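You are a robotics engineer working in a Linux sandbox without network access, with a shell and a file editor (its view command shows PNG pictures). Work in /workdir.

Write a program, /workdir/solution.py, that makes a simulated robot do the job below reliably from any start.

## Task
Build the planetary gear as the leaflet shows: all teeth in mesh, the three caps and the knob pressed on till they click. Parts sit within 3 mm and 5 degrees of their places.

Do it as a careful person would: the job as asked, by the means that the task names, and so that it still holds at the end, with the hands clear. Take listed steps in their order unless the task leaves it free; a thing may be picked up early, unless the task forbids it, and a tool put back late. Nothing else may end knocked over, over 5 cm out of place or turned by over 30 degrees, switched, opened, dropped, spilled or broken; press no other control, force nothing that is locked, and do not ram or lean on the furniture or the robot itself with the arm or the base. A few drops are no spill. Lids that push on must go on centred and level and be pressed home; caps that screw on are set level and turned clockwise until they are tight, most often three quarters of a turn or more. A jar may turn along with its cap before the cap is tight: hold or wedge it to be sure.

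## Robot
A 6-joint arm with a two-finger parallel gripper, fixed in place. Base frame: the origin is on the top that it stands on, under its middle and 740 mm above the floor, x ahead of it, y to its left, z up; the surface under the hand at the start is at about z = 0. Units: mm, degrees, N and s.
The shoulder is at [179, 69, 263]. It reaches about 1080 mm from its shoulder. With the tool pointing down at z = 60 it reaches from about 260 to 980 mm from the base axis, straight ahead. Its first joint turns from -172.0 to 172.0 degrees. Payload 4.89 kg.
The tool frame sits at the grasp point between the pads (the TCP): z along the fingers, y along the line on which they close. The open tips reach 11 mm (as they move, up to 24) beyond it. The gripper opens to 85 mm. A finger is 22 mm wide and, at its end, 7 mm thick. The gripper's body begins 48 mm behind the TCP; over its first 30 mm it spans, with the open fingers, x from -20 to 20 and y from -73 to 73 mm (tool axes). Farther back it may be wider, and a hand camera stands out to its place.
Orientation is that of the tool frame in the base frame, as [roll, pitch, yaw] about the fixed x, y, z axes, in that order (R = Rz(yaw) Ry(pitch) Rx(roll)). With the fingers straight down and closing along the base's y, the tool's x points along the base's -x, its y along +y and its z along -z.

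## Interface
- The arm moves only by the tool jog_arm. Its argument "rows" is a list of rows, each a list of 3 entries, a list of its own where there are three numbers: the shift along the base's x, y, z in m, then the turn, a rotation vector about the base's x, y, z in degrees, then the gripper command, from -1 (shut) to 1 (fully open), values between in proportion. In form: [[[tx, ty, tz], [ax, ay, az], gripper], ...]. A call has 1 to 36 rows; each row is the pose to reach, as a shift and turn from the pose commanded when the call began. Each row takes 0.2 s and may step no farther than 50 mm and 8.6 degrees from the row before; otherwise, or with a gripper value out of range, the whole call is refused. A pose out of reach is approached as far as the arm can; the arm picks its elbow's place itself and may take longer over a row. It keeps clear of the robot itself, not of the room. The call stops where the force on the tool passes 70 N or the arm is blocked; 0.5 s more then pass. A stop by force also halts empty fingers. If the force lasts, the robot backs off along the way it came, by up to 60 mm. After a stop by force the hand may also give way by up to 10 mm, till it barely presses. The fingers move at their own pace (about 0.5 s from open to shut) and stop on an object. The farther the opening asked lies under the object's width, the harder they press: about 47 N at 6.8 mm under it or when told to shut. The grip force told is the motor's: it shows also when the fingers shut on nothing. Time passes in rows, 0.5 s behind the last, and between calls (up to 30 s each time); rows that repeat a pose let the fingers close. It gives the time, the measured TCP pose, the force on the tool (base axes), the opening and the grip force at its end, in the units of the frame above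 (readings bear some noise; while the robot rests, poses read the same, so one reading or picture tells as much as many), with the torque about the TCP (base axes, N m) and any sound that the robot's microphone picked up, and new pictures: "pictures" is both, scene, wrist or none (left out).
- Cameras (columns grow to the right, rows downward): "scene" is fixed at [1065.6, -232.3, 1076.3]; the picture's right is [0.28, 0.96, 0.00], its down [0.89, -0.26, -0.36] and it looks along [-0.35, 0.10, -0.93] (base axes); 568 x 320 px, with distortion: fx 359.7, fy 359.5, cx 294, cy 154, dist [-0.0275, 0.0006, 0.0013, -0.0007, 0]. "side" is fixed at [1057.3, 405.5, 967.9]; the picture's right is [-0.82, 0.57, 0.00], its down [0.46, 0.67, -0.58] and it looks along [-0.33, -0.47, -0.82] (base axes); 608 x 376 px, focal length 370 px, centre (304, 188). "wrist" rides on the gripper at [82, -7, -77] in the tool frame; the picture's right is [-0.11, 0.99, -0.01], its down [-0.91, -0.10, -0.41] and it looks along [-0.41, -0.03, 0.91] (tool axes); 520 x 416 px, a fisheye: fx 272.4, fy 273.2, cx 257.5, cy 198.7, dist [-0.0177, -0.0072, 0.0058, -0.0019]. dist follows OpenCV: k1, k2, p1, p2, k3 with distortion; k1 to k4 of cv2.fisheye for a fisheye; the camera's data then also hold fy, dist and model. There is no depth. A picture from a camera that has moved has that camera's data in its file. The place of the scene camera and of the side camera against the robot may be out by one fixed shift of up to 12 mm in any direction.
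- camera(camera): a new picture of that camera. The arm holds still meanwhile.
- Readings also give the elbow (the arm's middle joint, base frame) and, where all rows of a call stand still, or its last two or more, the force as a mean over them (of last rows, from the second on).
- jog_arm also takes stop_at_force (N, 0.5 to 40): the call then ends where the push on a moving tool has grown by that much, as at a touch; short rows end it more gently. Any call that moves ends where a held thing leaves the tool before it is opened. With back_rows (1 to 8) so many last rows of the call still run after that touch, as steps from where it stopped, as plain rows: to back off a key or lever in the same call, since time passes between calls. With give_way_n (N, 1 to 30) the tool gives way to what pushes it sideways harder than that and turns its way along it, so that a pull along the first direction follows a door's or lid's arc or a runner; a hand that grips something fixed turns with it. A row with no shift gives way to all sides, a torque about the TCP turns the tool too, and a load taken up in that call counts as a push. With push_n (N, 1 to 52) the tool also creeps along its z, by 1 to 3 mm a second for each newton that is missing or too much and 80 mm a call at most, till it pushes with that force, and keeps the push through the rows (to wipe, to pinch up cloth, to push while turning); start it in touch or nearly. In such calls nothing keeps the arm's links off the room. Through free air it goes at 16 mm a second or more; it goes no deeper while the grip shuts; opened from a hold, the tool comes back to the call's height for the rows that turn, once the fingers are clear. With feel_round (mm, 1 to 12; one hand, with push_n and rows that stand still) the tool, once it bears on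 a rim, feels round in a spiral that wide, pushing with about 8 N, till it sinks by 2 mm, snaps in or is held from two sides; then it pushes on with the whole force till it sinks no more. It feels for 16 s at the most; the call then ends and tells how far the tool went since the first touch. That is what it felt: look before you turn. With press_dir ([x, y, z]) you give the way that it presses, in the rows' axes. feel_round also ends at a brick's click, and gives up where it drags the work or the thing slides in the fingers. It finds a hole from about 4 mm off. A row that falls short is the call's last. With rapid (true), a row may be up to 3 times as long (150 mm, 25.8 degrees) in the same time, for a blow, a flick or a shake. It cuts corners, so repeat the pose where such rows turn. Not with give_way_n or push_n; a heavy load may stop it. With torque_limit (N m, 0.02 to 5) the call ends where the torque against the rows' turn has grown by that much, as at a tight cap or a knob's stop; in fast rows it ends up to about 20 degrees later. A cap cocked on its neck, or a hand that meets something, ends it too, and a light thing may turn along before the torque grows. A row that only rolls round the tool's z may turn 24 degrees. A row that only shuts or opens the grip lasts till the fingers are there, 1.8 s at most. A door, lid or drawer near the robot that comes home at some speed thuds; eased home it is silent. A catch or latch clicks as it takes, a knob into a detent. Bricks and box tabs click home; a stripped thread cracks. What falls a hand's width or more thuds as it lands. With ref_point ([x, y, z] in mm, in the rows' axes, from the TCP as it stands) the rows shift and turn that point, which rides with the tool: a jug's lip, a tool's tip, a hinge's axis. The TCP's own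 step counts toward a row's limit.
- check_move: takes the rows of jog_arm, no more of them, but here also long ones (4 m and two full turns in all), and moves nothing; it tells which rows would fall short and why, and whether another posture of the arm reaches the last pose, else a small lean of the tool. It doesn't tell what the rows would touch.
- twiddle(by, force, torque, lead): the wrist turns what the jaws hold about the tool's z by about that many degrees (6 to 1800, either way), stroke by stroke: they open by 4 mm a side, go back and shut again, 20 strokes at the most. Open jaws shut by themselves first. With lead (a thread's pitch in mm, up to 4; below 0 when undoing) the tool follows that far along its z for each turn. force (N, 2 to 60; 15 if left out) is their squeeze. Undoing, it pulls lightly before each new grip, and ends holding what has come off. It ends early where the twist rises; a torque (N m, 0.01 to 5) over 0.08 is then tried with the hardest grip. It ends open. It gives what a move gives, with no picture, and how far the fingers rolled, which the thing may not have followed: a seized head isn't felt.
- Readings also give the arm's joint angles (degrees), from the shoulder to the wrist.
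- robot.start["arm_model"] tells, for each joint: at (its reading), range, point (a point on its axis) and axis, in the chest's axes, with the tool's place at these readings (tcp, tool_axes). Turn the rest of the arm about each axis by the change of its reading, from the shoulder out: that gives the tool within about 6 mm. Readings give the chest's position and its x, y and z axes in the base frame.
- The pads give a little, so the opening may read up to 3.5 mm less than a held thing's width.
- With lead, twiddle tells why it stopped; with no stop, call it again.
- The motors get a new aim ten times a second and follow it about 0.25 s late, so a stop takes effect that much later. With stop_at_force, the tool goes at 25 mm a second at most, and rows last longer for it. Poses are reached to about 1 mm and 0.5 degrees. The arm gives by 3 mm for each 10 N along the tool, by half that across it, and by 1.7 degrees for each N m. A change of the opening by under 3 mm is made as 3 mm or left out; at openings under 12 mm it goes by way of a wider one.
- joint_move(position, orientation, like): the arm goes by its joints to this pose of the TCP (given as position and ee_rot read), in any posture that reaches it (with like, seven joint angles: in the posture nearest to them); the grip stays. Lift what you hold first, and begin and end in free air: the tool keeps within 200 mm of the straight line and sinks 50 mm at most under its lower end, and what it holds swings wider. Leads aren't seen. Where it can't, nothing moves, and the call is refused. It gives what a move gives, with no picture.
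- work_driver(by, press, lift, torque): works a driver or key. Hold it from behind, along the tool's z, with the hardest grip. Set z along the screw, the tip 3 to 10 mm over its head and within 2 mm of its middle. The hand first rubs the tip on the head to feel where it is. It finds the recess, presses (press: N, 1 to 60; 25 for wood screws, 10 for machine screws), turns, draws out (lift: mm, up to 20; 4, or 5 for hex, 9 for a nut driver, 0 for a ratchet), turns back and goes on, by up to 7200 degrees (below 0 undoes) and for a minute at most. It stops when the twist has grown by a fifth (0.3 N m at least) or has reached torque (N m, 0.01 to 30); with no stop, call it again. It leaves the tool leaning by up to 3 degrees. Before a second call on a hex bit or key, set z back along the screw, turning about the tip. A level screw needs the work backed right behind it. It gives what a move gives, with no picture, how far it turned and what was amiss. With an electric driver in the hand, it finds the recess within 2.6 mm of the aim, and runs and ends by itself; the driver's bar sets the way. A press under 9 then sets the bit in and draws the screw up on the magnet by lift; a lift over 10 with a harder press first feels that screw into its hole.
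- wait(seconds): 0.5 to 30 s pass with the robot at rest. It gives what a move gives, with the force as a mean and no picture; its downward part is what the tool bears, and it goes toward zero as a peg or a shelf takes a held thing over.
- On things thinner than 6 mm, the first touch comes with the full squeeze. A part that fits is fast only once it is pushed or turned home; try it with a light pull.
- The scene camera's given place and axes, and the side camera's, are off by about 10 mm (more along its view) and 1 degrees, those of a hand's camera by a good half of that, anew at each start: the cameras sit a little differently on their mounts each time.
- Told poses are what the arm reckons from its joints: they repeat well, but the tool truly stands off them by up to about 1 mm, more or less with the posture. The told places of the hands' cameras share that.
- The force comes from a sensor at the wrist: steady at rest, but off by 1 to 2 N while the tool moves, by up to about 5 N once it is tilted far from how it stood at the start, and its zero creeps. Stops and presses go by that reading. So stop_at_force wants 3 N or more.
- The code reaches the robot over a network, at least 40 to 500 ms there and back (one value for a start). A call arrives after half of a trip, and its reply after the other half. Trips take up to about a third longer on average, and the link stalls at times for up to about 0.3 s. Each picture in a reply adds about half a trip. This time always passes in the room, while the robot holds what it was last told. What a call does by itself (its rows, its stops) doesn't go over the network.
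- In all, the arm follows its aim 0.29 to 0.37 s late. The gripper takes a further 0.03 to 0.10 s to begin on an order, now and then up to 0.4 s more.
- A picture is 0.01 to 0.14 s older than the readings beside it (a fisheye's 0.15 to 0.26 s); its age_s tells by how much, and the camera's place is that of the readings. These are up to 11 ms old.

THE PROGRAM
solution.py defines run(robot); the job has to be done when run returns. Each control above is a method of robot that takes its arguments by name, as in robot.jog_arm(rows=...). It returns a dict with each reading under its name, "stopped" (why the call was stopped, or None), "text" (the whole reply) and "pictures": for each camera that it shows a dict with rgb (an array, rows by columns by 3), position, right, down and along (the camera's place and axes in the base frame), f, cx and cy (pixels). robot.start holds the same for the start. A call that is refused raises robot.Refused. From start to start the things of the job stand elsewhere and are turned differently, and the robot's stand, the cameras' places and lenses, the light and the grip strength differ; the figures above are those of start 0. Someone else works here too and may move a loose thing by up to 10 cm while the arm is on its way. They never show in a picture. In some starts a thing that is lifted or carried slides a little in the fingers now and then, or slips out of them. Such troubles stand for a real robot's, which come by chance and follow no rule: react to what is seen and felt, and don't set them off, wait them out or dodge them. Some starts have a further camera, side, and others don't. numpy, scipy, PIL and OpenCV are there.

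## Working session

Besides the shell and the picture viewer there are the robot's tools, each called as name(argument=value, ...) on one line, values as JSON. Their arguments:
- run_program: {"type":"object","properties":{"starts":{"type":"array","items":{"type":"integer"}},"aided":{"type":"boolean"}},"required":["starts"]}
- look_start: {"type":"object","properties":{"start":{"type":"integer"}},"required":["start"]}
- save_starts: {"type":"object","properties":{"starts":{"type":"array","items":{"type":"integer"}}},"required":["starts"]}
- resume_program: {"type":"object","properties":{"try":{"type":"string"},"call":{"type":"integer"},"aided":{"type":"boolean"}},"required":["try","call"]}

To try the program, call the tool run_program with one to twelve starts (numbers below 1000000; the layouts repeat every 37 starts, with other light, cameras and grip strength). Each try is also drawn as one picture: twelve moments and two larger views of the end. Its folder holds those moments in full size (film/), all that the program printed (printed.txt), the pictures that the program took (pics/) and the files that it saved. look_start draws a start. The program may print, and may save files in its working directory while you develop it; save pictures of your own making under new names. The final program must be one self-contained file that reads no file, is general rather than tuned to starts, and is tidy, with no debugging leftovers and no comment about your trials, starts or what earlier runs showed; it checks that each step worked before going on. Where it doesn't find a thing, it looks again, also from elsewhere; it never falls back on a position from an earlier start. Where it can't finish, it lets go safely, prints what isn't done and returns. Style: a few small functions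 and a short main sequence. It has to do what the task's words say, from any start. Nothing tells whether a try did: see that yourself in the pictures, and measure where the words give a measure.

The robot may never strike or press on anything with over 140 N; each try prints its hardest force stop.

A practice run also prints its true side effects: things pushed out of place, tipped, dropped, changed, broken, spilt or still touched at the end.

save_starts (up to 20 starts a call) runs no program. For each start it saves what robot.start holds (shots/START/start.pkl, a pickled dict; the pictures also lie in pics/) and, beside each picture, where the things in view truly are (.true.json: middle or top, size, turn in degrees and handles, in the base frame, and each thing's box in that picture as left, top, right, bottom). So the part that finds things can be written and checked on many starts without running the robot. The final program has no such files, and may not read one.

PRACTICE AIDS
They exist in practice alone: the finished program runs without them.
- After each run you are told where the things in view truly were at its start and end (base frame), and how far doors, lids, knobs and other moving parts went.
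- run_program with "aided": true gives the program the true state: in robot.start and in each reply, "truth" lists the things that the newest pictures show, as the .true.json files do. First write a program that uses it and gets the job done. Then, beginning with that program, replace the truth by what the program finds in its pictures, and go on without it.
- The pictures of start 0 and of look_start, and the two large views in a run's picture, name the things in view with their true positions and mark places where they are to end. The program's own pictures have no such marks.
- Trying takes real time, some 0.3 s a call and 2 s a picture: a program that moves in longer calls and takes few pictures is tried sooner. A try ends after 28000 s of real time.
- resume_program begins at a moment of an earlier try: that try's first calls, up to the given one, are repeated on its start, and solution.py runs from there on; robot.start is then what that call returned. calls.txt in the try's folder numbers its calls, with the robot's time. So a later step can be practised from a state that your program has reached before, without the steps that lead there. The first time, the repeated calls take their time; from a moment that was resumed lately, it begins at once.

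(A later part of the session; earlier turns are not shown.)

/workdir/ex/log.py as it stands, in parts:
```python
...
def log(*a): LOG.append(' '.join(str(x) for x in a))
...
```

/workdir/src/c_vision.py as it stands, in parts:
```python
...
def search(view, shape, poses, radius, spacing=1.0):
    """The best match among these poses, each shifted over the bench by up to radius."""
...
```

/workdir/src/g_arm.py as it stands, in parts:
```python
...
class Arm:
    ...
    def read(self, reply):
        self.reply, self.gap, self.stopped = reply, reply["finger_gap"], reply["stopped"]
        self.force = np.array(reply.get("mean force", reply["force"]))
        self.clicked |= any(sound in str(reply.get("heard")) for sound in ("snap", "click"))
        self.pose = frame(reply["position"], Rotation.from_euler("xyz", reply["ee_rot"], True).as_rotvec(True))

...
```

```bash
cd /workdir; grep -v "loose" runs/012_start0/log.txt | cut -c1-190
```

```text
plate guess [630. -70.] 0.693033266842655 (642.64,-66.31,1.62) yaw 84.6 tilt 0.0
leaflet (460.86,11.89,-5.00) yaw 174.6 tilt 0.0 452.7079696793397 1.9558044055749693
plate (649.04,-64.99,10.61) yaw 174.7 tilt 0.0 0.9590834849184617 [-0.35 -1.88 -8.17  0.25 -0.77 -0.08] [0.   0.38 0.   0.  ] [0.7  0.73 0.73 0.7  0.73 0.74]
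STEP Step(kind='ring', axle=None, height=0, entry=48) 69.0
  grasp cost 49.5 [-43.43 486.6    7.98  -0.    -0.   115.6 ]
  oblique-top [ 0.77  0.38 -0.  ]
  part ring 9 10 (602.24,-367.59,-0.36) yaw 110.9 tilt 0.0 0.32 0.38 TRUE-EST [-0.24  0.59  0.86] yaw 136.0 tilt 0
  gripped 17.6 17.3 39.0
  hold 11 [ 0.92  0.47  0.   -0.   -0.01 -0.58] 0.42 17.6 38.8 TRUE-EST [-1.42  0.18 -0.02] yaw 136.0 tilt 0
  hold 12 [-0.49 -0.08 -0.   -0.01 -0.01 -0.33] 0.41 17.6 39.1 TRUE-EST [-1.38  0.28  0.75] yaw 148.0 tilt 0
  plate seen [0.61 0.36 0.57] [-15.08 436.67  73.46  -0.15   0.13 132.32]
  down 0 [ 0.22 -0.21  0.44 -0.05 -0.13  0.08] [ 0.7 -0.4  0.5] 17.6 False stopped in row 20: the force on the tool changed by as much 
  seated 13 [-0.41 -0.36  0.  ] 0.33 TRUE-EST [-1.04 -0.01  0.89] yaw 148.0 tilt 0
STEP Step(kind='planet', axle=0, height=0, entry=48) 112.5
  grasp cost 66.4 [ -3.54 581.87  17.51  -0.    -0.    33.5 ]
  oblique-top [ 0.04  0.03 -0.  ]
  part planet 14 15 (748.86,91.59,-0.58) yaw -37.1 tilt 0.0 0.4 0.33 TRUE-EST [-0.86 -0.59  0.08] yaw -109.0 tilt 0
  gripped 18.8 19.2 35.2
  hold 16 [ 0.01  0.07  0.01 -0.   -0.    0.19] 0.32 18.8 35.0 TRUE-EST [-0.14 -1.01  0.58] yaw -109.0 tilt 0
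   ! 64 t 137.4 [673.6, -6.1, 113.5] [179.7, 0.2, 140.7] F [0.0, -0.3, 0.3] gap 10.4 0.0  stopped in row 6: the held thing left the tool; the commanded pose is  
TROUBLE the arm did not get there (stopped in row 6: the held thing left the tool; the commanded pose is now the measured one) 137.4 None
  seated 17 [-0.57  0.42  0.  ] 0.04 TRUE-EST [111.63 138.4  -11.12] yaw -71.0 tilt 0
STEP Step(kind='planet', axle=0, height=0, entry=48) 147.5
  grasp cost 64.0 [  0.19 505.22  17.51   0.    -0.    51.15]
  oblique-top [0.11 0.89 0.  ]
  part planet 18 19 (665.16,136.29,-0.65) yaw -50.9 tilt 0.0 0.35 0.28 TRUE-EST [-0.16 -0.29  0.15] yaw -172.0 tilt 0
  gripped 19.2 19.2 37.5
  hold 20 [-0.06  0.11  0.   -0.   -0.01  0.99] 0.31 19.2 37.8 TRUE-EST [-0.43 -0.58  0.65] yaw -172.0 tilt 0
  hold 21 [-0.22 -0.05 -0.    0.    0.   -0.38] 0.29 19.2 37.4 TRUE-EST [-1.38 -0.4   0.85] yaw -161.0 tilt 0
  mate (648.67,-64.57,10.61) yaw -176.8 tilt 0.0 0.36 175
  plate seen [0.49 0.35 0.14] [-20.32 438.1   82.82  -0.07  -0.19  20.08]
  down 0 [ 0.51  0.02 -0.06  0.13  0.04 -0.13] [ 0.3 -0.5  0.6] 19.2 False stopped in row 21: the force on the tool changed by as much 
  seated 22 [ 0.22 -0.01  0.  ] 0.33 TRUE-EST [-0.37  0.4   0.88] yaw -150.0 tilt 0
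STEP Step(kind='planet', axle=120, height=0, entry=48) 186.1
  grasp cost 68.9 [ -4.96 552.71  17.51  -0.    -0.    89.99]
  oblique-top [0.12 0.28 0.  ]
  part planet 23 24 (722.02,77.04,-0.64) yaw -95.0 tilt 0.0 0.38 0.32 TRUE-EST [-0.02 -0.04  0.14] yaw -71.0 tilt 0
  gripped 18.8 19.2 34.0
  hold 25 [-0.14 -0.05  0.    0.   -0.    0.3 ] 0.31 18.8 33.6 TRUE-EST [-0.26  0.13  0.34] yaw -71.0 tilt 0
  hold 26 [ 0.76  0.5  -0.    0.   -0.01 -0.24] 0.32 18.8 34.2 TRUE-EST [-0.72 -0.52  0.74] yaw -18.0 tilt 0
  mate (648.35,-64.91,10.61) yaw -177.6 tilt 0.0 0.31 145
  plate seen [ 0.18  0.14 -0.15] [-21.93 498.61  82.65   0.03  -0.22  19.27]
  down 0 [ 0.2   0.46 23.04  0.08 -0.06  0.32] [0.1 0.4 0.1] 18.8 False stopped in row 13: the force on the tool changed by as much 
   ! 109 t 228.3 [665.2, -100.3, 49.3] [180.0, 0.4, 149.2] F [1.0, 0.5, 1.2] gap 18.8 33.8  stopped in row 2: it sank and bears again, or is held from two sides;  
  felt {'mean force': [0.38, 1.39, 5.9], 'the tool went since the first touch': [-0.5, 0.3, -0.3], 'stopped in row 2': 'it sank and bears again, or is held from two sides; the commanded pose
  down 1 [-0.3   0.64 -0.26  0.04 -0.5   0.62] [ 0.7 -0.2  0.9] 18.8 False stopped in row 2: the force on the tool changed by as much a
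  seated 27 [-0.05  0.12  0.  ] 0.33 TRUE-EST [-0.27  0.28  0.89] yaw -9.0 tilt 0
STEP Step(kind='planet', axle=240, height=0, entry=48) 237.5
  grasp cost 72.0 [ 14.15 642.97  17.51   0.     0.    23.32]
  oblique-top [-0.09  0.62  0.  ]
  part planet 28 29 (747.80,311.86,-0.47) yaw -9.3 tilt 0.0 0.36 0.29 TRUE-EST [ 0.2   0.14 -0.03] yaw 110.0 tilt 0
  gripped 19.2 19.2 34.8
  hold 30 [-0.54  0.08  0.   -0.01 -0.    0.06] 0.31 19.2 34.6 TRUE-EST [-1.11  0.23  1.37] yaw 110.0 tilt 0
  hold 31 [-0.11  0.32 -0.    0.    0.    0.11] 0.31 19.2 35.2 TRUE-EST [-0.9   0.58  0.96] yaw 31.0 tilt 0
  mate (649.18,-65.37,10.61) yaw -177.3 tilt 0.0 0.31 158
  plate seen [ 0.71 -0.37  0.22] [-15.68 496.52  82.36   0.25  -0.13  73.42]
  down 0 [ 0.76 -0.36 17.42 -0.06 -0.22 -0.16] [ 0.8 -0.9 -0.3] 19.2 False stopped in row 15: the force on the tool changed by as much 
   ! 131 t 277.4 [672.2, -33.2, 49.1] [-179.9, 0.3, 101.2] F [-0.1, -1.6, 1.1] gap 19.2 35.5  stopped in row 2: it sank and bears again, or is held from two sides;  
  felt {'mean force': [1.03, -0.73, 5.92], 'the tool went since the first touch': [0.7, 0.1, -0.5], 'stopped in row 2': 'it sank and bears again, or is held from two sides; the commanded pos
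  down 1 [ 1.12 -0.41 -0.68 -0.   -0.01 -0.16] [ 0.  -1.1  1.1] 19.2 False stopped in row 1: the force on the tool changed by as much a
  seated 32 [ 0.88 -0.16  0.  ] 0.33 TRUE-EST [0.51 0.29 0.89] yaw 41.0 tilt 0
STEP Step(kind='sun', axle=None, height=0, entry=27) 286.6
  grasp cost 67.3 [-12.27 674.79  30.59  -0.    -0.    70.01]
  oblique-top [-0.36  0.17 -0.  ]
  part sun 34 35 (845.67,-33.83,-0.57) yaw -82.5 tilt 0.0 0.29 0.32 TRUE-EST [-0.67 -0.17  0.07] yaw 37.0 tilt 0
  gripped 13.2 13.4 37.6
  hold 36 [-0.56 -0.04  0.   -0.   -0.01  0.16] 0.32 13.2 37.5 TRUE-EST [-0.41  0.28  0.78] yaw 37.0 tilt 0
  hold 37 [ 0.49 -0.11  0.    0.01  0.    0.31] 0.26 13.2 38.0 TRUE-EST [-0.35  0.5   0.18] yaw 25.0 tilt 1
  mate (610.20,-61.68,10.62) yaw -173.5 tilt 0.0 0.32 -176
  mate (665.75,-101.31,10.61) yaw -176.1 tilt 0.0 0.14 -137
  mate (672.44,-33.14,10.61) yaw -174.8 tilt 0.0 0.33 -157
  plate seen [0.39 0.4  0.05] [-19.19 479.06  77.42  -0.24  -0.27  75.71]
  down 0 [ 0.55  0.07  0.01  0.03 -0.21  0.14] [0.6 0.2 1. ] 13.2 False stopped in row 13: the force on the tool changed by as much 
  seated 38 [ 0.27  0.01 -0.  ] 0.27 TRUE-EST [-0.04 -0.01  0.89] yaw 11.0 tilt 0
STEP Step(kind='carrier', axle=None, height=27, entry=41) 329.0
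  grasp cost 85.8 [ 18.81 531.71  10.06  -4.    -6.93 120.09]
  oblique-top [ 0.44  0.36 -0.06]
  part carrier 39 40 (614.25,327.61,-0.91) yaw -101.1 tilt 0.0 0.69 0.64 TRUE-EST [-0.99  0.08  0.91] yaw 49.0 tilt 0
  gripped 17.2 17.3 40.8
  hold 41 [ 0.03  0.24 -0.    0.   -0.    0.01] 0.6 17.2 41.7 TRUE-EST [-0.49  0.16  0.51] yaw 48.0 tilt 0
  hold 42 [-0.09 -0.25  0.01 -0.01 -0.   -0.07] 0.59 17.2 40.7 TRUE-EST [-0.58  0.64  1.15] yaw 84.0 tilt 0
  plate seen [ 0.16 -0.36 -0.3 ] [-19.12 476.95  78.     5.4   -5.78  46.11]
  down 0 [-0.16 -0.08 -0.91 -0.   -0.    0.26] [0.7 0.2 1. ] 17.2 False stopped in row 18: the force on the tool changed by as much 
  seated 43 [-0.45  0.18 -0.  ] 0.53 TRUE-EST [-0.45  0.15 -0.51] yaw 85.0 tilt 0
STEP Step(kind='cap', axle=0, height=37, entry=11) 369.8
  grasp cost 85.4 [ -31.88  505.1     5.15    0.     -0.   -121.57]
  oblique-top [-0.02 -0.41  0.  ]
  part cap 44 45 (644.77,-205.83,-0.61) yaw 87.9 tilt 0.0 0.75 0.56 TRUE-EST [ 0.23 -0.17  0.11] yaw 154.0 tilt 0
  gripped 15.2 15.3 36.8
  hold 46 [ 0.19  0.32  0.   -0.01 -0.01  4.43] 0.37 15.2 36.6 TRUE-EST [0.18 0.22 0.01] yaw 154.0 tilt 0
  hold 47 [-0.61  1.4   0.01 -0.01  0.03 -6.11] 0.23 15.2 36.2 TRUE-EST [-0.56 -0.91  0.31] yaw 61.0 tilt 0
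  plate seen [ 0.46  0.46 -0.08] [-20.5  436.34  70.42   0.04   0.22 -15.3 ]
  down 0 [ 0.38 -0.02  6.39  0.08 -0.21  0.13] [0.2 0.  0.4] 15.2 False stopped in row 6: the force on the tool changed by as much a
   ! 200 t 412.2 [610.7, -60.6, 73.6] [-179.3, 0.2, 174.7] F [-0.6, -1.6, 1.1] gap 15.2 35.8  stopped in row 2: it sank and bears again, or is held from two sides;  
  felt {'mean force': [-2.13, 0.15, 7.54], 'the tool went since the first touch': [0.0, 0.7, 0.2], 'stopped in row 2': 'it sank and bears again, or is held from two sides; the commanded pose
  down 1 [ 0.69  0.31  1.09 -0.73 -0.24  0.03] [ 0.1 -0.1  1.3] 15.2 False stopped in row 3: the force on the tool changed by as much a
  press [-0.07  0.5   1.89] [0.5 0.2 1.5] False
  press [0.03 0.4  1.69] [-1.5  1.6  8. ] False
  press [0.13 0.4  1.59] [-4.   1.6 15.5] False
  press [0.23 0.4  1.39] [-6.   2.2 23.1] False
   ! 210 t 427.7 [610.5, -61.2, 85.7] [-179.9, -0.3, 174.7] F [-6.9, 1.9, 27.6] gap 0.0 36.7 snap  
  press [0.13 0.2  0.29] [-6.9  1.9 27.6] True
  seated 48 [ 0.21  0.14 -0.  ] 0.43 TRUE-EST [-0.37  0.4   0.4 ] yaw 61.0 tilt 0
STEP Step(kind='cap', axle=120, height=37, entry=11) 434.7
  grasp cost 93.1 [ -33.11  422.52    5.15    0.     -0.   -108.05]
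  oblique-top [-0.2  0.1  0. ]
  part cap 49 50 (570.81,-173.16,-0.30) yaw 69.6 tilt 0.0 0.76 0.53 TRUE-EST [ 0.19  0.16 -0.2 ] yaw -103.0 tilt 0
  gripped 15.2 15.3 36.5
  hold 51 [ 0.22  0.35  0.    0.02 -0.    5.82] 0.4 15.2 36.9 TRUE-EST [0.28 0.33 0.81] yaw -103.0 tilt 0
  hold 52 [ 0.    0.08  0.    0.01 -0.01  6.23] 0.27 15.2 35.6 TRUE-EST [-0.28  0.13  0.01] yaw -58.0 tilt 0
  plate seen [-0.19 -0.41  0.25] [ -22.    499.41   70.35   -0.14   -0.   -136.5 ]
  down 0 [ 0.35  0.15  7.1   0.26 -0.1  -0.22] [-0.6 -0.3  0.7] 15.2 False stopped in row 6: the force on the tool changed by as much a
   ! 234 t 471.1 [665.6, -100.7, 74.1] [-179.6, 0.3, -65.5] F [0.3, -0.1, 1.6] gap 15.2 36.7  stopped in row 2: it sank and bears again, or is held from two sides;  
  felt {'mean force': [-1.59, -0.14, 8.11], 'the tool went since the first touch': [0.0, -0.3, -5.6], 'stopped in row 2': 'it sank and bears again, or is held from two sides; the commanded p
  down 1 [ 0.25 -0.35  1.3   0.26 -0.32 -0.22] [0.6 0.7 2. ] 15.2 False stopped in row 3: the force on the tool changed by as much a
  press [ 0.63 -0.42  1.79] [-0.3 -0.1  1.3] False
  press [ 0.73 -0.42  1.59] [-2.1  0.5  7.4] False
  press [ 0.83 -0.42  1.39] [-4.2  1.3 14.6] False
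   ! 243 t 485.2 [665.6, -100.6, 85.8] [-179.8, -0.2, -65.4] F [-3.4, 1.3, 19.1] gap 0.0 37.1 snap  
  press [ 0.33 -0.32  0.39] [-3.4  1.3 19.1] True
  seated 53 [-0.47  0.18 -0.  ] 0.41 TRUE-EST [-0.27  0.28  0.4 ] yaw -58.0 tilt 0
STEP Step(kind='cap', axle=240, height=37, entry=11) 492.2
  grasp cost 83.2 [-17.59 653.18   5.15  -0.     0.   -63.17]
  oblique-top [-0.03  0.44  0.  ]
  part cap 54 55 (818.33,-99.67,-0.59) yaw 44.5 tilt 0.0 0.75 0.55 TRUE-EST [-0.33 -0.33  0.09] yaw -146.0 tilt 0
  gripped 14.8 15.3 33.6
  hold 56 [ 0.09  0.56  0.   -0.07  0.04 12.93] 0.42 14.8 33.2 TRUE-EST [-0.34 -0.5   0.39] yaw -147.0 tilt 0
  hold 57 [ 0.18  0.51  0.   -0.01 -0.    7.52] 0.37 14.8 33.0 TRUE-EST [0.06 0.06 0.99] yaw -137.0 tilt 0
  plate seen [ 0.16  0.06 -0.22] [-15.73 497.6   70.36  -0.03  -0.09 -70.23]
  down 0 [ 0.14 -0.39  1.21 -0.16  0.11 -0.18] [0.9 0.3 1.6] 14.8 False stopped in row 7: the force on the tool changed by as much a
  press [0.31 0.59 1.79] [-0.2 -0.5  0.9] False
  press [0.51 0.49 1.69] [-1.6 -0.1  7.1] False
  press [0.51 0.59 1.49] [-2.4  0.1 13.9] False
  press [0.61 0.69 1.29] [-3.9  0.7 21. ] False
   ! 271 t 529.8 [672.1, -32.6, 85.7] [-179.8, -0.1, -125.0] F [-6.1, 0.5, 25.6] gap 0.0 37.1 snap  
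  press [0.61 0.69 0.29] [-6.1  0.5 25.6] True
  seated 58 [ 0.11 -0.07 -0.  ] 0.4 TRUE-EST [-0.49  0.29  0.4 ] yaw -137.0 tilt 0
STEP Step(kind='knob', axle=None, height=58, entry=11) 536.7
  grasp cost 52.6 [-10.88 376.94  20.8   -7.33   3.21  23.5 ]
  oblique-top [0.69 0.42 0.1 ]
  part knob 59 60 (524.64,61.55,-1.28) yaw -45.0 tilt 0.0 0.43 0.4 TRUE-EST [-0.64  0.45  0.78] yaw -47.0 tilt 0
  gripped 44.0 43.6 45.9
  hold 61 [ 0.41  0.31  0.06 -1.08 -0.01  7.7 ] 0.33 44.0 46.1 TRUE-EST [-0.57 -0.46  0.58] yaw -47.0 tilt 0
  hold 62 [ 0.19  0.19  0.03 -0.75  0.01  5.39] 0.36 44.0 46.2 TRUE-EST [-0.69 -0.5   1.38] yaw -68.0 tilt 0
  plate seen [ 0.35  0.08 -0.04] [-21.6  496.99 103.89  -5.79   5.39  43.52]
  down 0 [ 0.49  0.03  0.88 -0.09 -0.04  0.29] [ 0.3 -0.7  1.6] 44.0 False stopped in row 7: the force on the tool changed by as much a
  press [-0.14 -0.21  2.57] [-0.2 -0.2  2. ] False
  press [-0.04 -0.31  2.47] [-1.6  0.4  8.1] False
  press [ 0.26 -0.31  2.27] [-3.6  0.7 15.4] False
   ! 300 t 581.4 [649.1, -65.1, 114.0] [179.8, -0.1, 114.6] F [-4.0, 1.6, 19.8] gap 0.0 36.8 snap  
  press [ 0.06 -0.11  0.77] [-4.   1.6 19.8] True
  seated 63 [ 0.1   0.24 -0.  ] 0.42 TRUE-EST [-0.04 -0.01  0.26] yaw -67.0 tilt 0
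cpu 50.232727211000004
```

View /workdir/runs/012_start0/film.png

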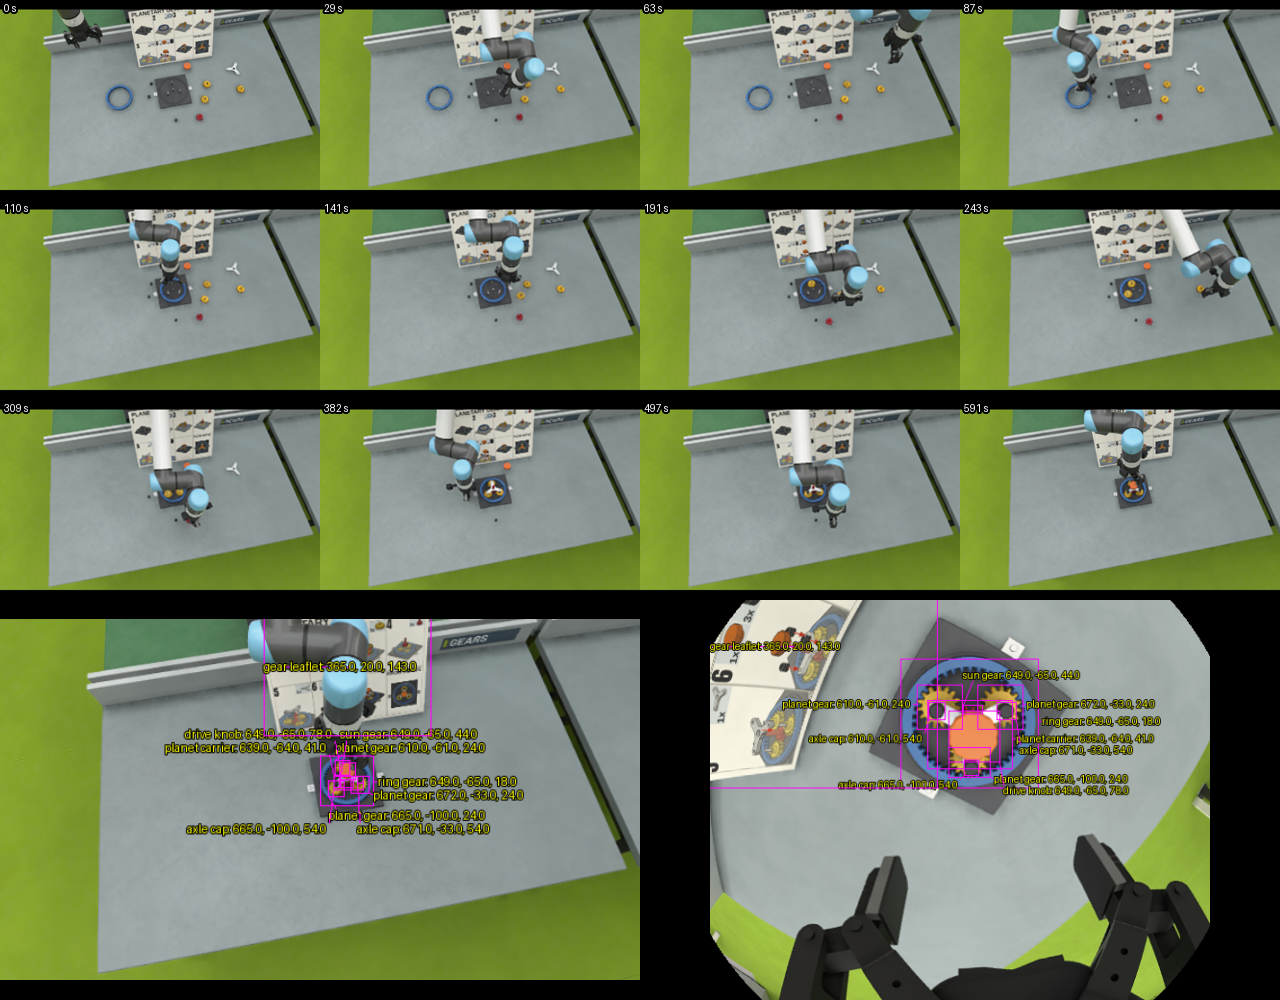

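```bash
cd /workdir && ls runs/012_start0; ls runs/012_start0/pics | wc -l; cat > summ.py <<'E'
import sys,glob,re
for d in sorted(glob.glob(f'runs/{sys.argv[1]}_*'),key=lambda d:int(d.split('start')[1])):
    try: L=open(d+'/log.txt').read().splitlines()
    except: print(d,'no log'); continue
    P=open(d+'/printed.txt').read().strip().splitlines()
    print(d[5:],'|',P[-1][:110] if P else '','| felt',sum('  felt' in l for l in L),L[-1][:8])
    st=''
    for i,l in enumerate(L):
        if l.startswith('STEP'): st=re.search(r"kind='(\w+)', axle=(\w+)",l).group(1,2)
        if l.startswith('TROUBLE') and len(sys.argv)>2: print('     ',*st,l[8:].replace('; the commanded pose is now the measured one','').replace('the arm did not get there ','')[:110])
E
```

```text
calls.txt
film
film.png
log.txt
moves.txt
pics
printed.txt
rec.pkl
solution.py
138
```

run_program(starts=[1,2,3,4,5,6,7,8,9,10,11,12], aided=true)

```text
start 1: the program ran to its end; ended at 612 s after 360 calls; force stops 0; side effects: none; picture: runs/013_start1/film.png
truly, at the start (base frame, mm): ring gear middle [683.0, -172.0, 0.0], turned 49.0 degrees; planet gear middle [805.0, 622.0, 6.0], turned -87.0 degrees; planet gear middle [783.0, 319.0, 6.0], turned 43.0 degrees; planet gear middle [626.0, 331.0, 6.0], turned 61.0 degrees; sun gear middle [686.0, 33.0, 26.0], turned -141.0 degrees; planet carrier middle [674.0, 509.0, -2.0], turned 21.0 degrees; axle cap middle [899.0, 239.0, 1.0], turned -138.0 degrees; axle cap middle [761.0, 51.0, 1.0], turned -52.0 degrees; axle cap middle [872.0, 54.0, 1.0], turned -90.0 degrees; drive knob middle [910.0, 557.0, 5.0], turned -106.0 degrees; gear leaflet middle [461.0, 272.0, 124.0], turned 83.0 degrees
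truly, at the end (base frame, mm): ring gear middle [747.0, 187.0, 12.0], turned 28.0 degrees; planet gear middle [769.0, 220.0, 17.0], turned -108.0 degrees; planet gear middle [707.0, 190.0, 17.0], turned -11.0 degrees; planet gear middle [764.0, 151.0, 17.0], turned -10.0 degrees; sun gear middle [747.0, 187.0, 38.0], turned -130.0 degrees; planet carrier middle [753.0, 195.0, 36.0], turned -34.0 degrees; axle cap middle [764.0, 151.0, 49.0], turned -64.0 degrees; axle cap middle [707.0, 190.0, 49.0], turned -145.0 degrees; axle cap middle [769.0, 220.0, 49.0], turned -106.0 degrees; drive knob middle [910.0, 557.0, 5.0], turned -106.0 degrees; gear leaflet middle [461.0, 272.0, 124.0], turned 83.0 degrees
Trying again: the hand cannot get at the knob.
Trying again: the hand cannot get at the knob.
Trying again: the hand cannot get at the knob.
Trying again: the hand cannot get at the knob.
Trying again: the hand cannot get at the knob.
Trying again: the hand cannot get at the knob.
Stopped: the knob could not be fitted. Not fitted: knob.

start 2: the program ran to its end; ended at 451 s after 310 calls; force stops 0; side effects: none; picture: runs/013_start2/film.png
truly, at the start (base frame, mm): ring gear middle [766.0, -301.0, 1.0], turned 164.0 degrees; planet gear middle [82.0, -249.0, 6.0], turned -26.0 degrees; planet gear middle [931.0, -199.0, 6.0], turned 50.0 degrees; planet gear middle [336.0, -147.0, 6.0], turned 142.0 degrees; sun gear middle [538.0, -48.0, 26.0], turned 41.0 degrees; planet carrier middle [341.0, -6.0, -1.0], turned -111.0 degrees; axle cap middle [855.0, -155.0, 2.0], turned -76.0 degrees; axle cap middle [233.0, -228.0, 2.0], turned -85.0 degrees; axle cap middle [665.0, -204.0, 2.0], turned 98.0 degrees; drive knob middle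 [540.0, -345.0, 6.0], turned 100.0 degrees
truly, at the end (base frame, mm): ring gear middle [515.0, -224.0, 12.0], turned 153.0 degrees; planet gear middle [484.0, -201.0, 18.0], turned 14.0 degrees; planet gear middle [550.0, -209.0, 18.0], turned 37.0 degrees; planet gear middle [510.0, -262.0, 18.0], turned 85.0 degrees; sun gear middle [515.0, -224.0, 37.0], turned 36.0 degrees; planet carrier middle [524.0, -220.0, 35.0], turned -67.0 degrees; axle cap middle [550.0, -209.0, 48.0], turned -84.0 degrees; axle cap middle [484.0, -201.0, 48.0], turned -128.0 degrees; axle cap middle [510.0, -262.0, 48.0], turned 135.0 degrees; drive knob middle [515.0, -224.0, 71.0], turned 110.0 degrees; gear leaflet middle [561.0, -509.0, 126.0], turned 173.0 degrees
Trying again: the arm did not get there (stopped in row 11: the held thing left the tool; the commanded pose is now the measured one).
The planetary gear is built.

start 3: the program ran to its end; ended at 544 s after 339 calls; force stops 0; side effects: none; picture: runs/013_start3/film.png
truly, at the start (base frame, mm): ring gear middle [876.0, -349.0, 4.0], turned -177.0 degrees; planet gear middle [447.0, -419.0, 10.0], turned 6.0 degrees; planet gear middle [408.0, -234.0, 10.0], turned 36.0 degrees; planet gear middle [359.0, -389.0, 10.0], turned 53.0 degrees; sun gear middle [585.0, -433.0, 33.0], turned 155.0 degrees; planet carrier middle [259.0, -232.0, 2.0], turned -1.0 degrees; axle cap middle [729.0, 0.0, 5.0], turned 112.0 degrees; axle cap middle [742.0, -344.0, 5.0], turned 24.0 degrees; axle cap middle [594.0, -144.0, 5.0], turned 146.0 degrees; drive knob middle [494.0, -103.0, 9.0], turned 123.0 degrees; gear leaflet middle [530.0, -570.0, 136.0], turned 178.0 degrees
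truly, at the end (base frame, mm): ring gear middle [540.0, -292.0, 17.0], turned 169.0 degrees; planet gear middle [539.0, -334.0, 23.0], turned 24.0 degrees; planet gear middle [504.0, -269.0, 23.0], turned -164.0 degrees; planet gear middle [579.0, -271.0, 23.0], turned 25.0 degrees; sun gear middle [541.0, -291.0, 46.0], turned -180.0 degrees; planet carrier middle [532.0, -286.0, 43.0], turned 58.0 degrees; axle cap middle [505.0, -268.0, 57.0], turned -160.0 degrees; axle cap middle [579.0, -271.0, 57.0], turned -51.0 degrees; axle cap middle [539.0, -334.0, 57.0], turned 149.0 degrees; drive knob middle [541.0, -291.0, 84.0], turned 104.0 degrees; gear leaflet middle [530.0, -570.0, 136.0], turned 178.0 degrees
Trying again: the planet does not go down on its seat.
The planetary gear is built.

start 4: the program ran to its end; ended at 507 s after 282 calls; force stops 0; side effects: none; picture: runs/013_start4/film.png
truly, at the start (base frame, mm): ring gear middle [580.0, -540.0, 7.0], turned 175.0 degrees; planet gear middle [783.0, -203.0, 14.0], turned 47.0 degrees; planet gear middle [723.0, 159.0, 14.0], turned 15.0 degrees; planet gear middle [830.0, -24.0, 14.0], turned 54.0 degrees; sun gear middle [864.0, -323.0, 36.0], turned 150.0 degrees; planet carrier middle [539.0, 47.0, 5.0], turned 108.0 degrees; axle cap middle [525.0, -310.0, 8.0], turned 3.0 degrees; axle cap middle [684.0, -324.0, 8.0], turned -153.0 degrees; axle cap middle [567.0, -327.0, 8.0], turned -11.0 degrees; drive knob middle [717.0, 39.0, 12.0], turned 101.0 degrees; gear leaflet middle [370.0, -155.0, 122.0], turned 90.0 degrees
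truly, at the end (base frame, mm): ring gear middle [656.0, -175.0, 20.0], turned 2.0 degrees; planet gear middle [614.0, -175.0, 26.0], turned 27.0 degrees; planet gear middle [676.0, -137.0, 26.0], turned -92.0 degrees; planet gear middle [679.0, -211.0, 26.0], turned 28.0 degrees; sun gear middle [656.0, -174.0, 48.0], turned 163.0 degrees; planet carrier middle [645.0, -175.0, 46.0], turned 91.0 degrees; axle cap middle [677.0, -137.0, 60.0], turned 48.0 degrees; axle cap middle [613.0, -175.0, 60.0], turned 124.0 degrees; axle cap middle [678.0, -211.0, 60.0], turned -20.0 degrees; drive knob middle [656.0, -174.0, 86.0], turned 72.0 degrees; gear leaflet middle [370.0, -155.0, 122.0], turned 90.0 degrees
The planetary gear is built.

start 5: the program ran to its end; ended at 515 s after 331 calls; force stops 0; side effects: none; picture: runs/013_start5/film.png
truly, at the start (base frame, mm): ring gear middle [836.0, -252.0, -3.0], turned -79.0 degrees; planet gear middle [549.0, -359.0, 3.0], turned 23.0 degrees; planet gear middle [508.0, -78.0, 3.0], turned 133.0 degrees; planet gear middle [273.0, -268.0, 3.0], turned -50.0 degrees; sun gear middle [433.0, -238.0, 24.0], turned -68.0 degrees; planet carrier middle [420.0, 8.0, -5.0], turned -79.0 degrees; axle cap middle [885.0, -33.0, -2.0], turned -139.0 degrees; axle cap middle [618.0, -389.0, -2.0], turned -21.0 degrees; axle cap middle [296.0, -452.0, -2.0], turned 133.0 degrees; drive knob middle [728.0, -115.0, 2.0], turned -62.0 degrees; gear leaflet middle [607.0, -513.0, 125.0], turned -175.0 degrees
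truly, at the end (base frame, mm): ring gear middle [582.0, -236.0, 9.0], turned -50.0 degrees; planet gear middle [545.0, -219.0, 15.0], turned 73.0 degrees; planet gear middle [585.0, -275.0, 15.0], turned 98.0 degrees; planet gear middle [614.0, -213.0, 15.0], turned -48.0 degrees; sun gear middle [581.0, -236.0, 36.0], turned -42.0 degrees; planet carrier middle [590.0, -230.0, 33.0], turned -55.0 degrees; axle cap middle [585.0, -276.0, 47.0], turned -104.0 degrees; axle cap middle [618.0, -389.0, -2.0], turned -21.0 degrees; axle cap middle [615.0, -213.0, 47.0], turned 136.0 degrees; drive knob middle [728.0, -115.0, 2.0], turned -62.0 degrees; gear leaflet middle [607.0, -513.0, 125.0], turned -175.0 degrees
Trying again: the hand cannot get at the cap.
Trying again: the hand cannot get at the cap.
Trying again: the hand cannot get at the cap.
Trying again: the hand cannot get at the cap.
Trying again: the hand cannot get at the cap.
Trying again: the hand cannot get at the cap.
Trying again: the hand cannot get at the cap.
Stopped: the cap could not be fitted. Not fitted: cap, knob.

start 6: the program ran to its end; ended at 590 s after 308 calls; force stops 0; side effects: none; picture: runs/013_start6/film.png
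truly, at the start (base frame, mm): ring gear middle [271.0, 826.0, 2.0], turned -14.0 degrees; planet gear middle [89.0, 157.0, 8.0], turned -128.0 degrees; planet gear middle [59.0, 589.0, 8.0], turned 106.0 degrees; planet gear middle [26.0, 366.0, 8.0], turned 122.0 degrees; sun gear middle [335.0, 413.0, 30.0], turned -64.0 degrees; planet carrier middle [374.0, 182.0, 0.0], turned -102.0 degrees; axle cap middle [341.0, 611.0, 3.0], turned 126.0 degrees; axle cap middle [213.0, 963.0, 3.0], turned -6.0 degrees; axle cap middle [149.0, 763.0, 3.0], turned -22.0 degrees; drive knob middle [250.0, 279.0, 7.0], turned -167.0 degrees; gear leaflet middle [494.0, 599.0, 126.0], turned -83.0 degrees
truly, at the end (base frame, mm): ring gear middle [216.0, 581.0, 14.0], turned -114.0 degrees; planet gear middle [198.0, 542.0, 21.0], turned -27.0 degrees; planet gear middle [258.0, 585.0, 21.0], turned 117.0 degrees; planet gear middle [191.0, 617.0, 21.0], turned 68.0 degrees; sun gear middle [216.0, 582.0, 43.0], turned -15.0 degrees; planet carrier middle [226.0, 582.0, 40.0], turned -85.0 degrees; axle cap middle [258.0, 585.0, 55.0], turned 111.0 degrees; axle cap middle [197.0, 542.0, 55.0], turned -167.0 degrees; axle cap middle [191.0, 617.0, 55.0], turned -62.0 degrees; drive knob middle [216.0, 582.0, 82.0], turned -130.0 degrees; gear leaflet middle [494.0, 599.0, 126.0], turned -83.0 degrees
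Trying again: the planet has moved.
The planetary gear is built.

start 7: the program ran to its end; ended at 383 s after 252 calls; force stops 0; side effects: none; picture: runs/013_start7/film.png
truly, at the start (base frame, mm): ring gear middle [427.0, -794.0, 0.0], turned -60.0 degrees; planet gear middle [210.0, -345.0, 5.0], turned 164.0 degrees; planet gear middle [30.0, -608.0, 5.0], turned -37.0 degrees; planet gear middle [57.0, -489.0, 5.0], turned -151.0 degrees; sun gear middle [149.0, -470.0, 25.0], turned 168.0 degrees; planet carrier middle [-23.0, -276.0, -2.0], turned -161.0 degrees; axle cap middle [289.0, -829.0, 0.0], turned -153.0 degrees; axle cap middle [290.0, -723.0, 0.0], turned 20.0 degrees; axle cap middle [344.0, -561.0, 0.0], turned -131.0 degrees; drive knob middle [183.0, -707.0, 5.0], turned -79.0 degrees
truly, at the end (base frame, mm): ring gear middle [215.0, -591.0, 11.0], turned -73.0 degrees; planet gear middle [204.0, -553.0, 17.0], turned 97.0 degrees; planet gear middle [252.0, -601.0, 17.0], turned -46.0 degrees; planet gear middle [187.0, -619.0, 17.0], turned -143.0 degrees; sun gear middle [215.0, -591.0, 37.0], turned 177.0 degrees; planet carrier middle [-23.0, -276.0, -2.0], turned -161.0 degrees; axle cap middle [289.0, -829.0, 0.0], turned -153.0 degrees; axle cap middle [290.0, -723.0, 0.0], turned 20.0 degrees; axle cap middle [344.0, -561.0, 0.0], turned -131.0 degrees; drive knob middle [183.0, -707.0, 5.0], turned -79.0 degrees; gear leaflet middle [30.0, -805.0, 124.0], turned 133.0 degrees
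Trying again: the hand cannot get at the carrier.
Trying again: the hand cannot get at the carrier.
Trying again: the hand cannot get at the carrier.
Trying again: the hand cannot get at the carrier.
Trying again: the hand cannot get at the carrier.
Trying again: the hand cannot get at the carrier.
Stopped: the carrier could not be fitted. Not fitted: carrier, cap, cap, cap, knob.

start 8: the program ran to its end; ended at 494 s after 310 calls; force stops 0; side effects: none; picture: runs/013_start8/film.png
truly, at the start (base frame, mm): ring gear middle [672.0, -12.0, -2.0], turned 174.0 degrees; planet gear middle [668.0, 504.0, 5.0], turned -173.0 degrees; planet gear middle [831.0, 413.0, 5.0], turned 154.0 degrees; planet gear middle [733.0, 417.0, 5.0], turned -98.0 degrees; sun gear middle [847.0, 56.0, 27.0], turned 18.0 degrees; planet carrier middle [908.0, 194.0, -4.0], turned -64.0 degrees; axle cap middle [963.0, 56.0, 0.0], turned 124.0 degrees; axle cap middle [907.0, -26.0, 0.0], turned 103.0 degrees; axle cap middle [825.0, -10.0, 0.0], turned -107.0 degrees; drive knob middle [822.0, 640.0, 4.0], turned -104.0 degrees; gear leaflet middle [469.0, 235.0, 116.0], turned 87.0 degrees
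truly, at the end (base frame, mm): ring gear middle [745.0, 225.0, 11.0], turned 92.0 degrees; planet gear middle [767.0, 261.0, 17.0], turned 119.0 degrees; planet gear middle [703.0, 226.0, 17.0], turned -170.0 degrees; planet gear middle [766.0, 187.0, 17.0], turned -75.0 degrees; sun gear middle [745.0, 225.0, 39.0], turned 14.0 degrees; planet carrier middle [751.0, 234.0, 37.0], turned -32.0 degrees; axle cap middle [765.0, 188.0, 51.0], turned 177.0 degrees; axle cap middle [768.0, 261.0, 51.0], turned 70.0 degrees; axle cap middle [703.0, 226.0, 51.0], turned -159.0 degrees; drive knob middle [745.0, 225.0, 77.0], turned -113.0 degrees; gear leaflet middle [469.0, 235.0, 116.0], turned 87.0 degrees
Trying again: the planet has moved.
The planetary gear is built.

start 9: the program ran to its end; ended at 461 s after 304 calls; force stops 0; side effects: none; picture: runs/013_start9/film.png
truly, at the start (base frame, mm): ring gear middle [691.0, -7.0, 2.0], turned 90.0 degrees; planet gear middle [848.0, 583.0, 8.0], turned -150.0 degrees; planet gear middle [883.0, -185.0, 8.0], turned 174.0 degrees; planet gear middle [910.0, 425.0, 8.0], turned 174.0 degrees; sun gear middle [882.0, 93.0, 29.0], turned -49.0 degrees; planet carrier middle [602.0, 618.0, 0.0], turned 172.0 degrees; axle cap middle [915.0, 260.0, 3.0], turned 45.0 degrees; axle cap middle [975.0, -39.0, 3.0], turned -29.0 degrees; axle cap middle [882.0, 371.0, 3.0], turned -126.0 degrees; drive knob middle [949.0, 354.0, 7.0], turned -149.0 degrees; gear leaflet middle [470.0, 256.0, 138.0], turned 85.0 degrees
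truly, at the end (base frame, mm): ring gear middle [748.0, 234.0, 14.0], turned 131.0 degrees; planet gear middle [765.0, 198.0, 20.0], turned -58.0 degrees; planet gear middle [770.0, 267.0, 20.0], turned -179.0 degrees; planet gear middle [707.0, 237.0, 20.0], turned -178.0 degrees; sun gear middle [748.0, 235.0, 41.0], turned -42.0 degrees; planet carrier middle [753.0, 225.0, 38.0], turned -155.0 degrees; axle cap middle [708.0, 238.0, 52.0], turned 179.0 degrees; axle cap middle [770.0, 267.0, 52.0], turned -107.0 degrees; axle cap middle [765.0, 198.0, 52.0], turned 173.0 degrees; drive knob middle [748.0, 235.0, 77.0], turned -128.0 degrees; gear leaflet middle [470.0, 256.0, 138.0], turned 85.0 degrees
The planetary gear is built.

start 10: the program ran to its end; ended at 492 s after 331 calls; force stops 0; side effects: none; picture: runs/013_start10/film.png
truly, at the start (base frame, mm): ring gear middle [563.0, -372.0, 0.0], turned -152.0 degrees; planet gear middle [775.0, 200.0, 7.0], turned -93.0 degrees; planet gear middle [615.0, 94.0, 7.0], turned 52.0 degrees; planet gear middle [802.0, 309.0, 7.0], turned -5.0 degrees; sun gear middle [817.0, -90.0, 28.0], turned -105.0 degrees; planet carrier middle [583.0, 277.0, -2.0], turned -140.0 degrees; axle cap middle [748.0, -312.0, 1.0], turned -159.0 degrees; axle cap middle [678.0, -218.0, 1.0], turned 10.0 degrees; axle cap middle [869.0, -289.0, 1.0], turned 6.0 degrees; drive knob middle [553.0, 41.0, 5.0], turned -139.0 degrees; gear leaflet middle [398.0, -22.0, 126.0], turned 84.0 degrees
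truly, at the end (base frame, mm): ring gear middle [676.0, -49.0, 13.0], turned -66.0 degrees; planet gear middle [693.0, -87.0, 19.0], turned -102.0 degrees; planet gear middle [634.0, -45.0, 19.0], turned 67.0 degrees; planet gear middle [700.0, -15.0, 19.0], turned -78.0 degrees; sun gear middle [676.0, -49.0, 41.0], turned -110.0 degrees; planet carrier middle [680.0, -59.0, 38.0], turned -155.0 degrees; axle cap middle [700.0, -15.0, 52.0], turned -90.0 degrees; axle cap middle [634.0, -45.0, 52.0], turned 67.0 degrees; axle cap middle [693.0, -88.0, 52.0], turned 46.0 degrees; drive knob middle [676.0, -49.0, 78.0], turned -174.0 degrees; gear leaflet middle [398.0, -22.0, 126.0], turned 84.0 degrees
Trying again: the arm did not get there (stopped in row 4: the held thing left the tool; the commanded pose is now the measured one).
Trying again: the cap has moved.
The planetary gear is built.

start 11: the program ran to its end; ended at 545 s after 295 calls; force stops 0; side effects: none; picture: runs/013_start11/film.png
truly, at the start (base frame, mm): ring gear middle [874.0, -188.0, -1.0], turned -62.0 degrees; planet gear middle [473.0, 49.0, 5.0], turned -29.0 degrees; planet gear middle [291.0, -243.0, 5.0], turned -65.0 degrees; planet gear middle [483.0, -350.0, 5.0], turned 99.0 degrees; sun gear middle [728.0, -182.0, 26.0], turned -110.0 degrees; planet carrier middle [266.0, -375.0, -3.0], turned -98.0 degrees; axle cap middle [612.0, -358.0, 0.0], turned 119.0 degrees; axle cap middle [714.0, -250.0, 0.0], turned -22.0 degrees; axle cap middle [746.0, -342.0, 0.0], turned -73.0 degrees; drive knob middle [475.0, -77.0, 4.0], turned 17.0 degrees
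truly, at the end (base frame, mm): ring gear middle [555.0, -209.0, 11.0], turned -24.0 degrees; planet gear middle [589.0, -185.0, 17.0], turned 0.0 degrees; planet gear middle [518.0, -192.0, 17.0], turned -120.0 degrees; planet gear middle [559.0, -249.0, 17.0], turned 97.0 degrees; sun gear middle [555.0, -209.0, 39.0], turned -98.0 degrees; planet carrier middle [563.0, -203.0, 36.0], turned -54.0 degrees; axle cap middle [612.0, -358.0, 0.0], turned 119.0 degrees; axle cap middle [559.0, -249.0, 49.0], turned 44.0 degrees; axle cap middle [746.0, -342.0, 0.0], turned -73.0 degrees; drive knob middle [475.0, -77.0, 4.0], turned 17.0 degrees; gear leaflet middle [569.0, -501.0, 125.0], turned -176.0 degrees
Trying again: the planet has moved.
Trying again: the hand cannot get at the cap.
Trying again: the hand cannot get at the cap.
Trying again: the hand cannot get at the cap.
Trying again: the hand cannot get at the cap.
Trying again: the hand cannot get at the cap.
Trying again: the hand cannot get at the cap.
Stopped: the cap could not be fitted. Not fitted: cap, cap, knob.

start 12: the program ran to its end; ended at 461 s after 297 calls; force stops 0; side effects: none; picture: runs/013_start12/film.png
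truly, at the start (base frame, mm): ring gear middle [675.0, -332.0, 2.0], turned 57.0 degrees; planet gear middle [860.0, 164.0, 8.0], turned -168.0 degrees; planet gear middle [570.0, 417.0, 8.0], turned 47.0 degrees; planet gear middle [842.0, 24.0, 8.0], turned -114.0 degrees; sun gear middle [878.0, -156.0, 29.0], turned -12.0 degrees; planet carrier middle [626.0, 270.0, 1.0], turned -43.0 degrees; axle cap middle [526.0, -135.0, 3.0], turned 48.0 degrees; axle cap middle [730.0, -117.0, 3.0], turned -134.0 degrees; axle cap middle [697.0, -128.0, 3.0], turned -74.0 degrees; drive knob middle [708.0, 435.0, 7.0], turned 77.0 degrees
truly, at the end (base frame, mm): ring gear middle [671.0, 30.0, 14.0], turned 55.0 degrees; planet gear middle [687.0, -6.0, 20.0], turned -147.0 degrees; planet gear middle [695.0, 62.0, 20.0], turned -4.0 degrees; planet gear middle [632.0, 34.0, 20.0], turned -75.0 degrees; sun gear middle [671.0, 30.0, 40.0], turned -25.0 degrees; planet carrier middle [677.0, 39.0, 38.0], turned -36.0 degrees; axle cap middle [694.0, 62.0, 51.0], turned 52.0 degrees; axle cap middle [632.0, 35.0, 51.0], turned -146.0 degrees; axle cap middle [687.0, -6.0, 51.0], turned -54.0 degrees; drive knob middle [671.0, 30.0, 76.0], turned 62.0 degrees; gear leaflet middle [410.0, 162.0, 131.0], turned 82.0 degrees
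Trying again: the planet has moved.
The planetary gear is built.
```

```bash
cd /workdir; for s in 1 5 7 11; do echo == $s; grep -v "loose\|TRUE-EST\|press\|plate seen\|mate\|oblique" runs/013_start$s/log.txt | tail -5 | cut -c1-200; grep leaflet runs/013_start$s/log.txt; done; echo; grep -B22 "does not go down" runs/013_start3/log.txt | grep -v "felt\|loose" | cut -c1-170; grep -B1 "has moved" runs/013*/log.txt | grep part | cut -c1-170; grep -A2 "! .*held thing" runs/013*/log.txt | grep -v TROUBLE | cut -c1-150
```

```text
== 1
STEP Step(kind='knob', axle=None, height=58, entry=11) 561.3
TROUBLE the hand cannot get at the knob 574.8 None
STEP Step(kind='knob', axle=None, height=58, entry=11) 585.1
TROUBLE the hand cannot get at the knob 600.1 None
cpu 48.413119016
leaflet (543.72,251.82,-5.00) yaw 173.0 tilt 0.0 404.5990109821896 1.8278431566339024
== 5
STEP Step(kind='cap', axle=240, height=37, entry=11) 479.1
TROUBLE the hand cannot get at the cap 486.8 None
STEP Step(kind='cap', axle=240, height=37, entry=11) 496.1
TROUBLE the hand cannot get at the cap 503.9 None
cpu 69.863900618
leaflet (590.36,-404.60,-5.00) yaw -83.4 tilt 0.0 415.6916673274353 2.3673434388358294
== 7
  short [-110.21  269.76  269.29   -1.72   -9.85  -80.06] row 2 (row 2: the arm would meet the robot's body; short by 31.0 mm and 1.0 degrees; no clear posture reaches the last p
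  short [-110.13  349.99    6.28  -33.17  -23.77  -31.65] row 2, 3 (row 2: the arm would meet the robot's body; short by 13.0 mm and 6.0 degrees; no clear posture reaches the las
  short [-110.13  349.99    6.28  -33.17  -23.77  148.35] row 7, 8, 9 (row 7: the arm would meet the robot's body; short by 4.0 mm and 12.0 degrees; another posture of the arm re
TROUBLE the hand cannot get at the carrier 370.9 None
cpu 57.184414817
leaflet (94.18,-737.42,-5.00) yaw -136.4 tilt 0.0 408.65831375627306 1.7741720166672488
== 11
STEP Step(kind='cap', axle=120, height=37, entry=11) 500.0
TROUBLE the hand cannot get at the cap 510.1 None
STEP Step(kind='cap', axle=120, height=37, entry=11) 521.1
TROUBLE the hand cannot get at the cap 531.4 None
cpu 58.517370564000004
leaflet (562.53,-372.38,-5.00) yaw -85.9 tilt 0.0 402.82155320263905 1.5125514447054158

  down 0 [-0.36 -0.04  2.36 -0.03  0.01 -0.16] [ 0.2 -1.4 -2.4] 19.3 False stopped in row 23: the force on the tool changed by as much 
  seated 13 [-0.16  0.73  0.  ] 0.3 TRUE-EST [-0.23  0.95  1.05] yaw 164.0 tilt 0
STEP Step(kind='planet', axle=0, height=0, entry=48) 97.9
  grasp cost 63.9 [-52.42 297.43  15.7   -0.    -0.   127.5 ]
  oblique-top [-0.78  0.32 -0.  ]
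  part planet 14 15 (408.40,-233.39,-3.26) yaw -179.9 tilt 0.0 0.37 0.31 TRUE-EST [-0.4  -0.61 -0.74] yaw 36.0 tilt 0
  gripped 21.3 21.4 40.6
  hold 16 [ 3.22  0.37  0.02 -0.   -0.01 -1.39] 0.18 21.3 39.7 TRUE-EST [-3.72 -0.04 -5.72] yaw 37.0 tilt 0
  hold 17 [ 0.1   0.62  0.02 -0.   -0.01 -0.55] 0.18 21.3 39.5 TRUE-EST [-1.51 -3.99 -5.51] yaw 123.0 tilt 0
  mate (541.30,-289.66,8.45) yaw -84.1 tilt 0.0 0.28 157
  plate seen [ 0.02  0.08 -0.13] [-48.43 471.14  86.84  -0.14   0.14  45.17]
  down 0 [-0.06  0.94 37.86  0.09 -0.    0.14] [ 0.7  1.1 -1.1] 21.3 False stopped in row 9: the force on the tool changed by as much a
   ! 69 t 129.5 [539.2, -335.4, 71.4] [179.9, -0.2, 96.4] F [0.4, 1.2, -5.8] gap 20.7 39.2  stopped in row 2: it sank and bears again, or is held from two sides;  
  down 1 [ 0.71  2.34 23.56  0.1  -0.1   0.14] [-0.1  1.2 -0.7] 20.7 False stopped in row 3: the force on the tool changed by as much a
   ! 71 t 136.9 [538.9, -333.5, 54.7] [179.9, 0.6, 96.3] F [1.1, 0.3, 0.8] gap 20.7 39.5  stopped in row 2: it sank and bears again, or is held from two sides;  
  down 2 [ 0.19  3.12  5.91 -0.8  -0.2   0.04] [-0.3 -0.1  0.1] 20.7 False stopped in row 4: the force on the tool changed by as much a
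  down 3 [ 0.43  3.2   4.62 -0.68 -0.39 -0.06] [ 0.8 -1.2  0.5] 20.4 False stopped in row 3: the force on the tool changed by as much a
   ! 83 t 152.7 [538.7, -334.5, 53.4] [179.5, 0.6, 96.2] F [1.3, -1.1, 0.7] gap 20.4 39.3  stopped in row 2: it sank and bears again, or is held from two sides;  
TROUBLE the planet does not go down on its seat 155.0 None
runs/013_start10/log.txt-  part cap 50 51 (746.92,-311.33,-6.59) yaw -15.3 tilt 0.0 0.79 0.0 TRUE-EST [-22.92  72.33  -0.91] yaw -161.0 tilt 0
runs/013_start11/log.txt-  part planet 19 20 (291.84,-242.83,-8.35) yaw -113.0 tilt 0.0 0.41 0.0 TRUE-EST [51.16 18.83  0.35] yaw -69.0 tilt 0
runs/013_start12/log.txt-  part planet 14 15 (842.25,23.79,-5.18) yaw -138.1 tilt 0.0 0.4 0.0 TRUE-EST [ 10.75 -84.79   0.68] yaw -122.0 tilt 0
runs/013_start6/log.txt-  part planet 14 15 (58.19,589.37,-6.33) yaw 9.8 tilt 0.0 0.39 0.03 TRUE-EST [-16.19  48.63   0.33] yaw 108.0 tilt 0
runs/013_start8/log.txt-  part planet 14 15 (732.82,417.02,-9.75) yaw -2.3 tilt 0.0 0.39 0.0 TRUE-EST [51.18 74.98  1.25] yaw -100.0 tilt 0
runs/013_start10/log.txt:   ! 155 t 253.5 [628.5, 202.2, 125.5] [179.8, 8.0, 126.8] F [0.1, 0.0, -0.7] gap 9.9 0.0  stopped in row 4: the held thing l
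runs/013_start10/log.txt-  seated 37 [1.65 1.15 0.  ] 0.13 TRUE-EST [-75.71 315.14 -40.61] yaw -166.0 tilt 0
--
runs/013_start2/log.txt:   ! 210 t 317.9 [398.2, -263.1, 126.1] [-179.8, -14.8, 162.8] F [-0.4, 0.3, 0.6] gap 5.9 0.0 thud stopped in row 11: the held
runs/013_start2/log.txt-  seated 47 [-0.86  1.32 -0.  ] 0.1 TRUE-EST [-40.49 -52.66   0.79] yaw 135.0 tilt 0
```

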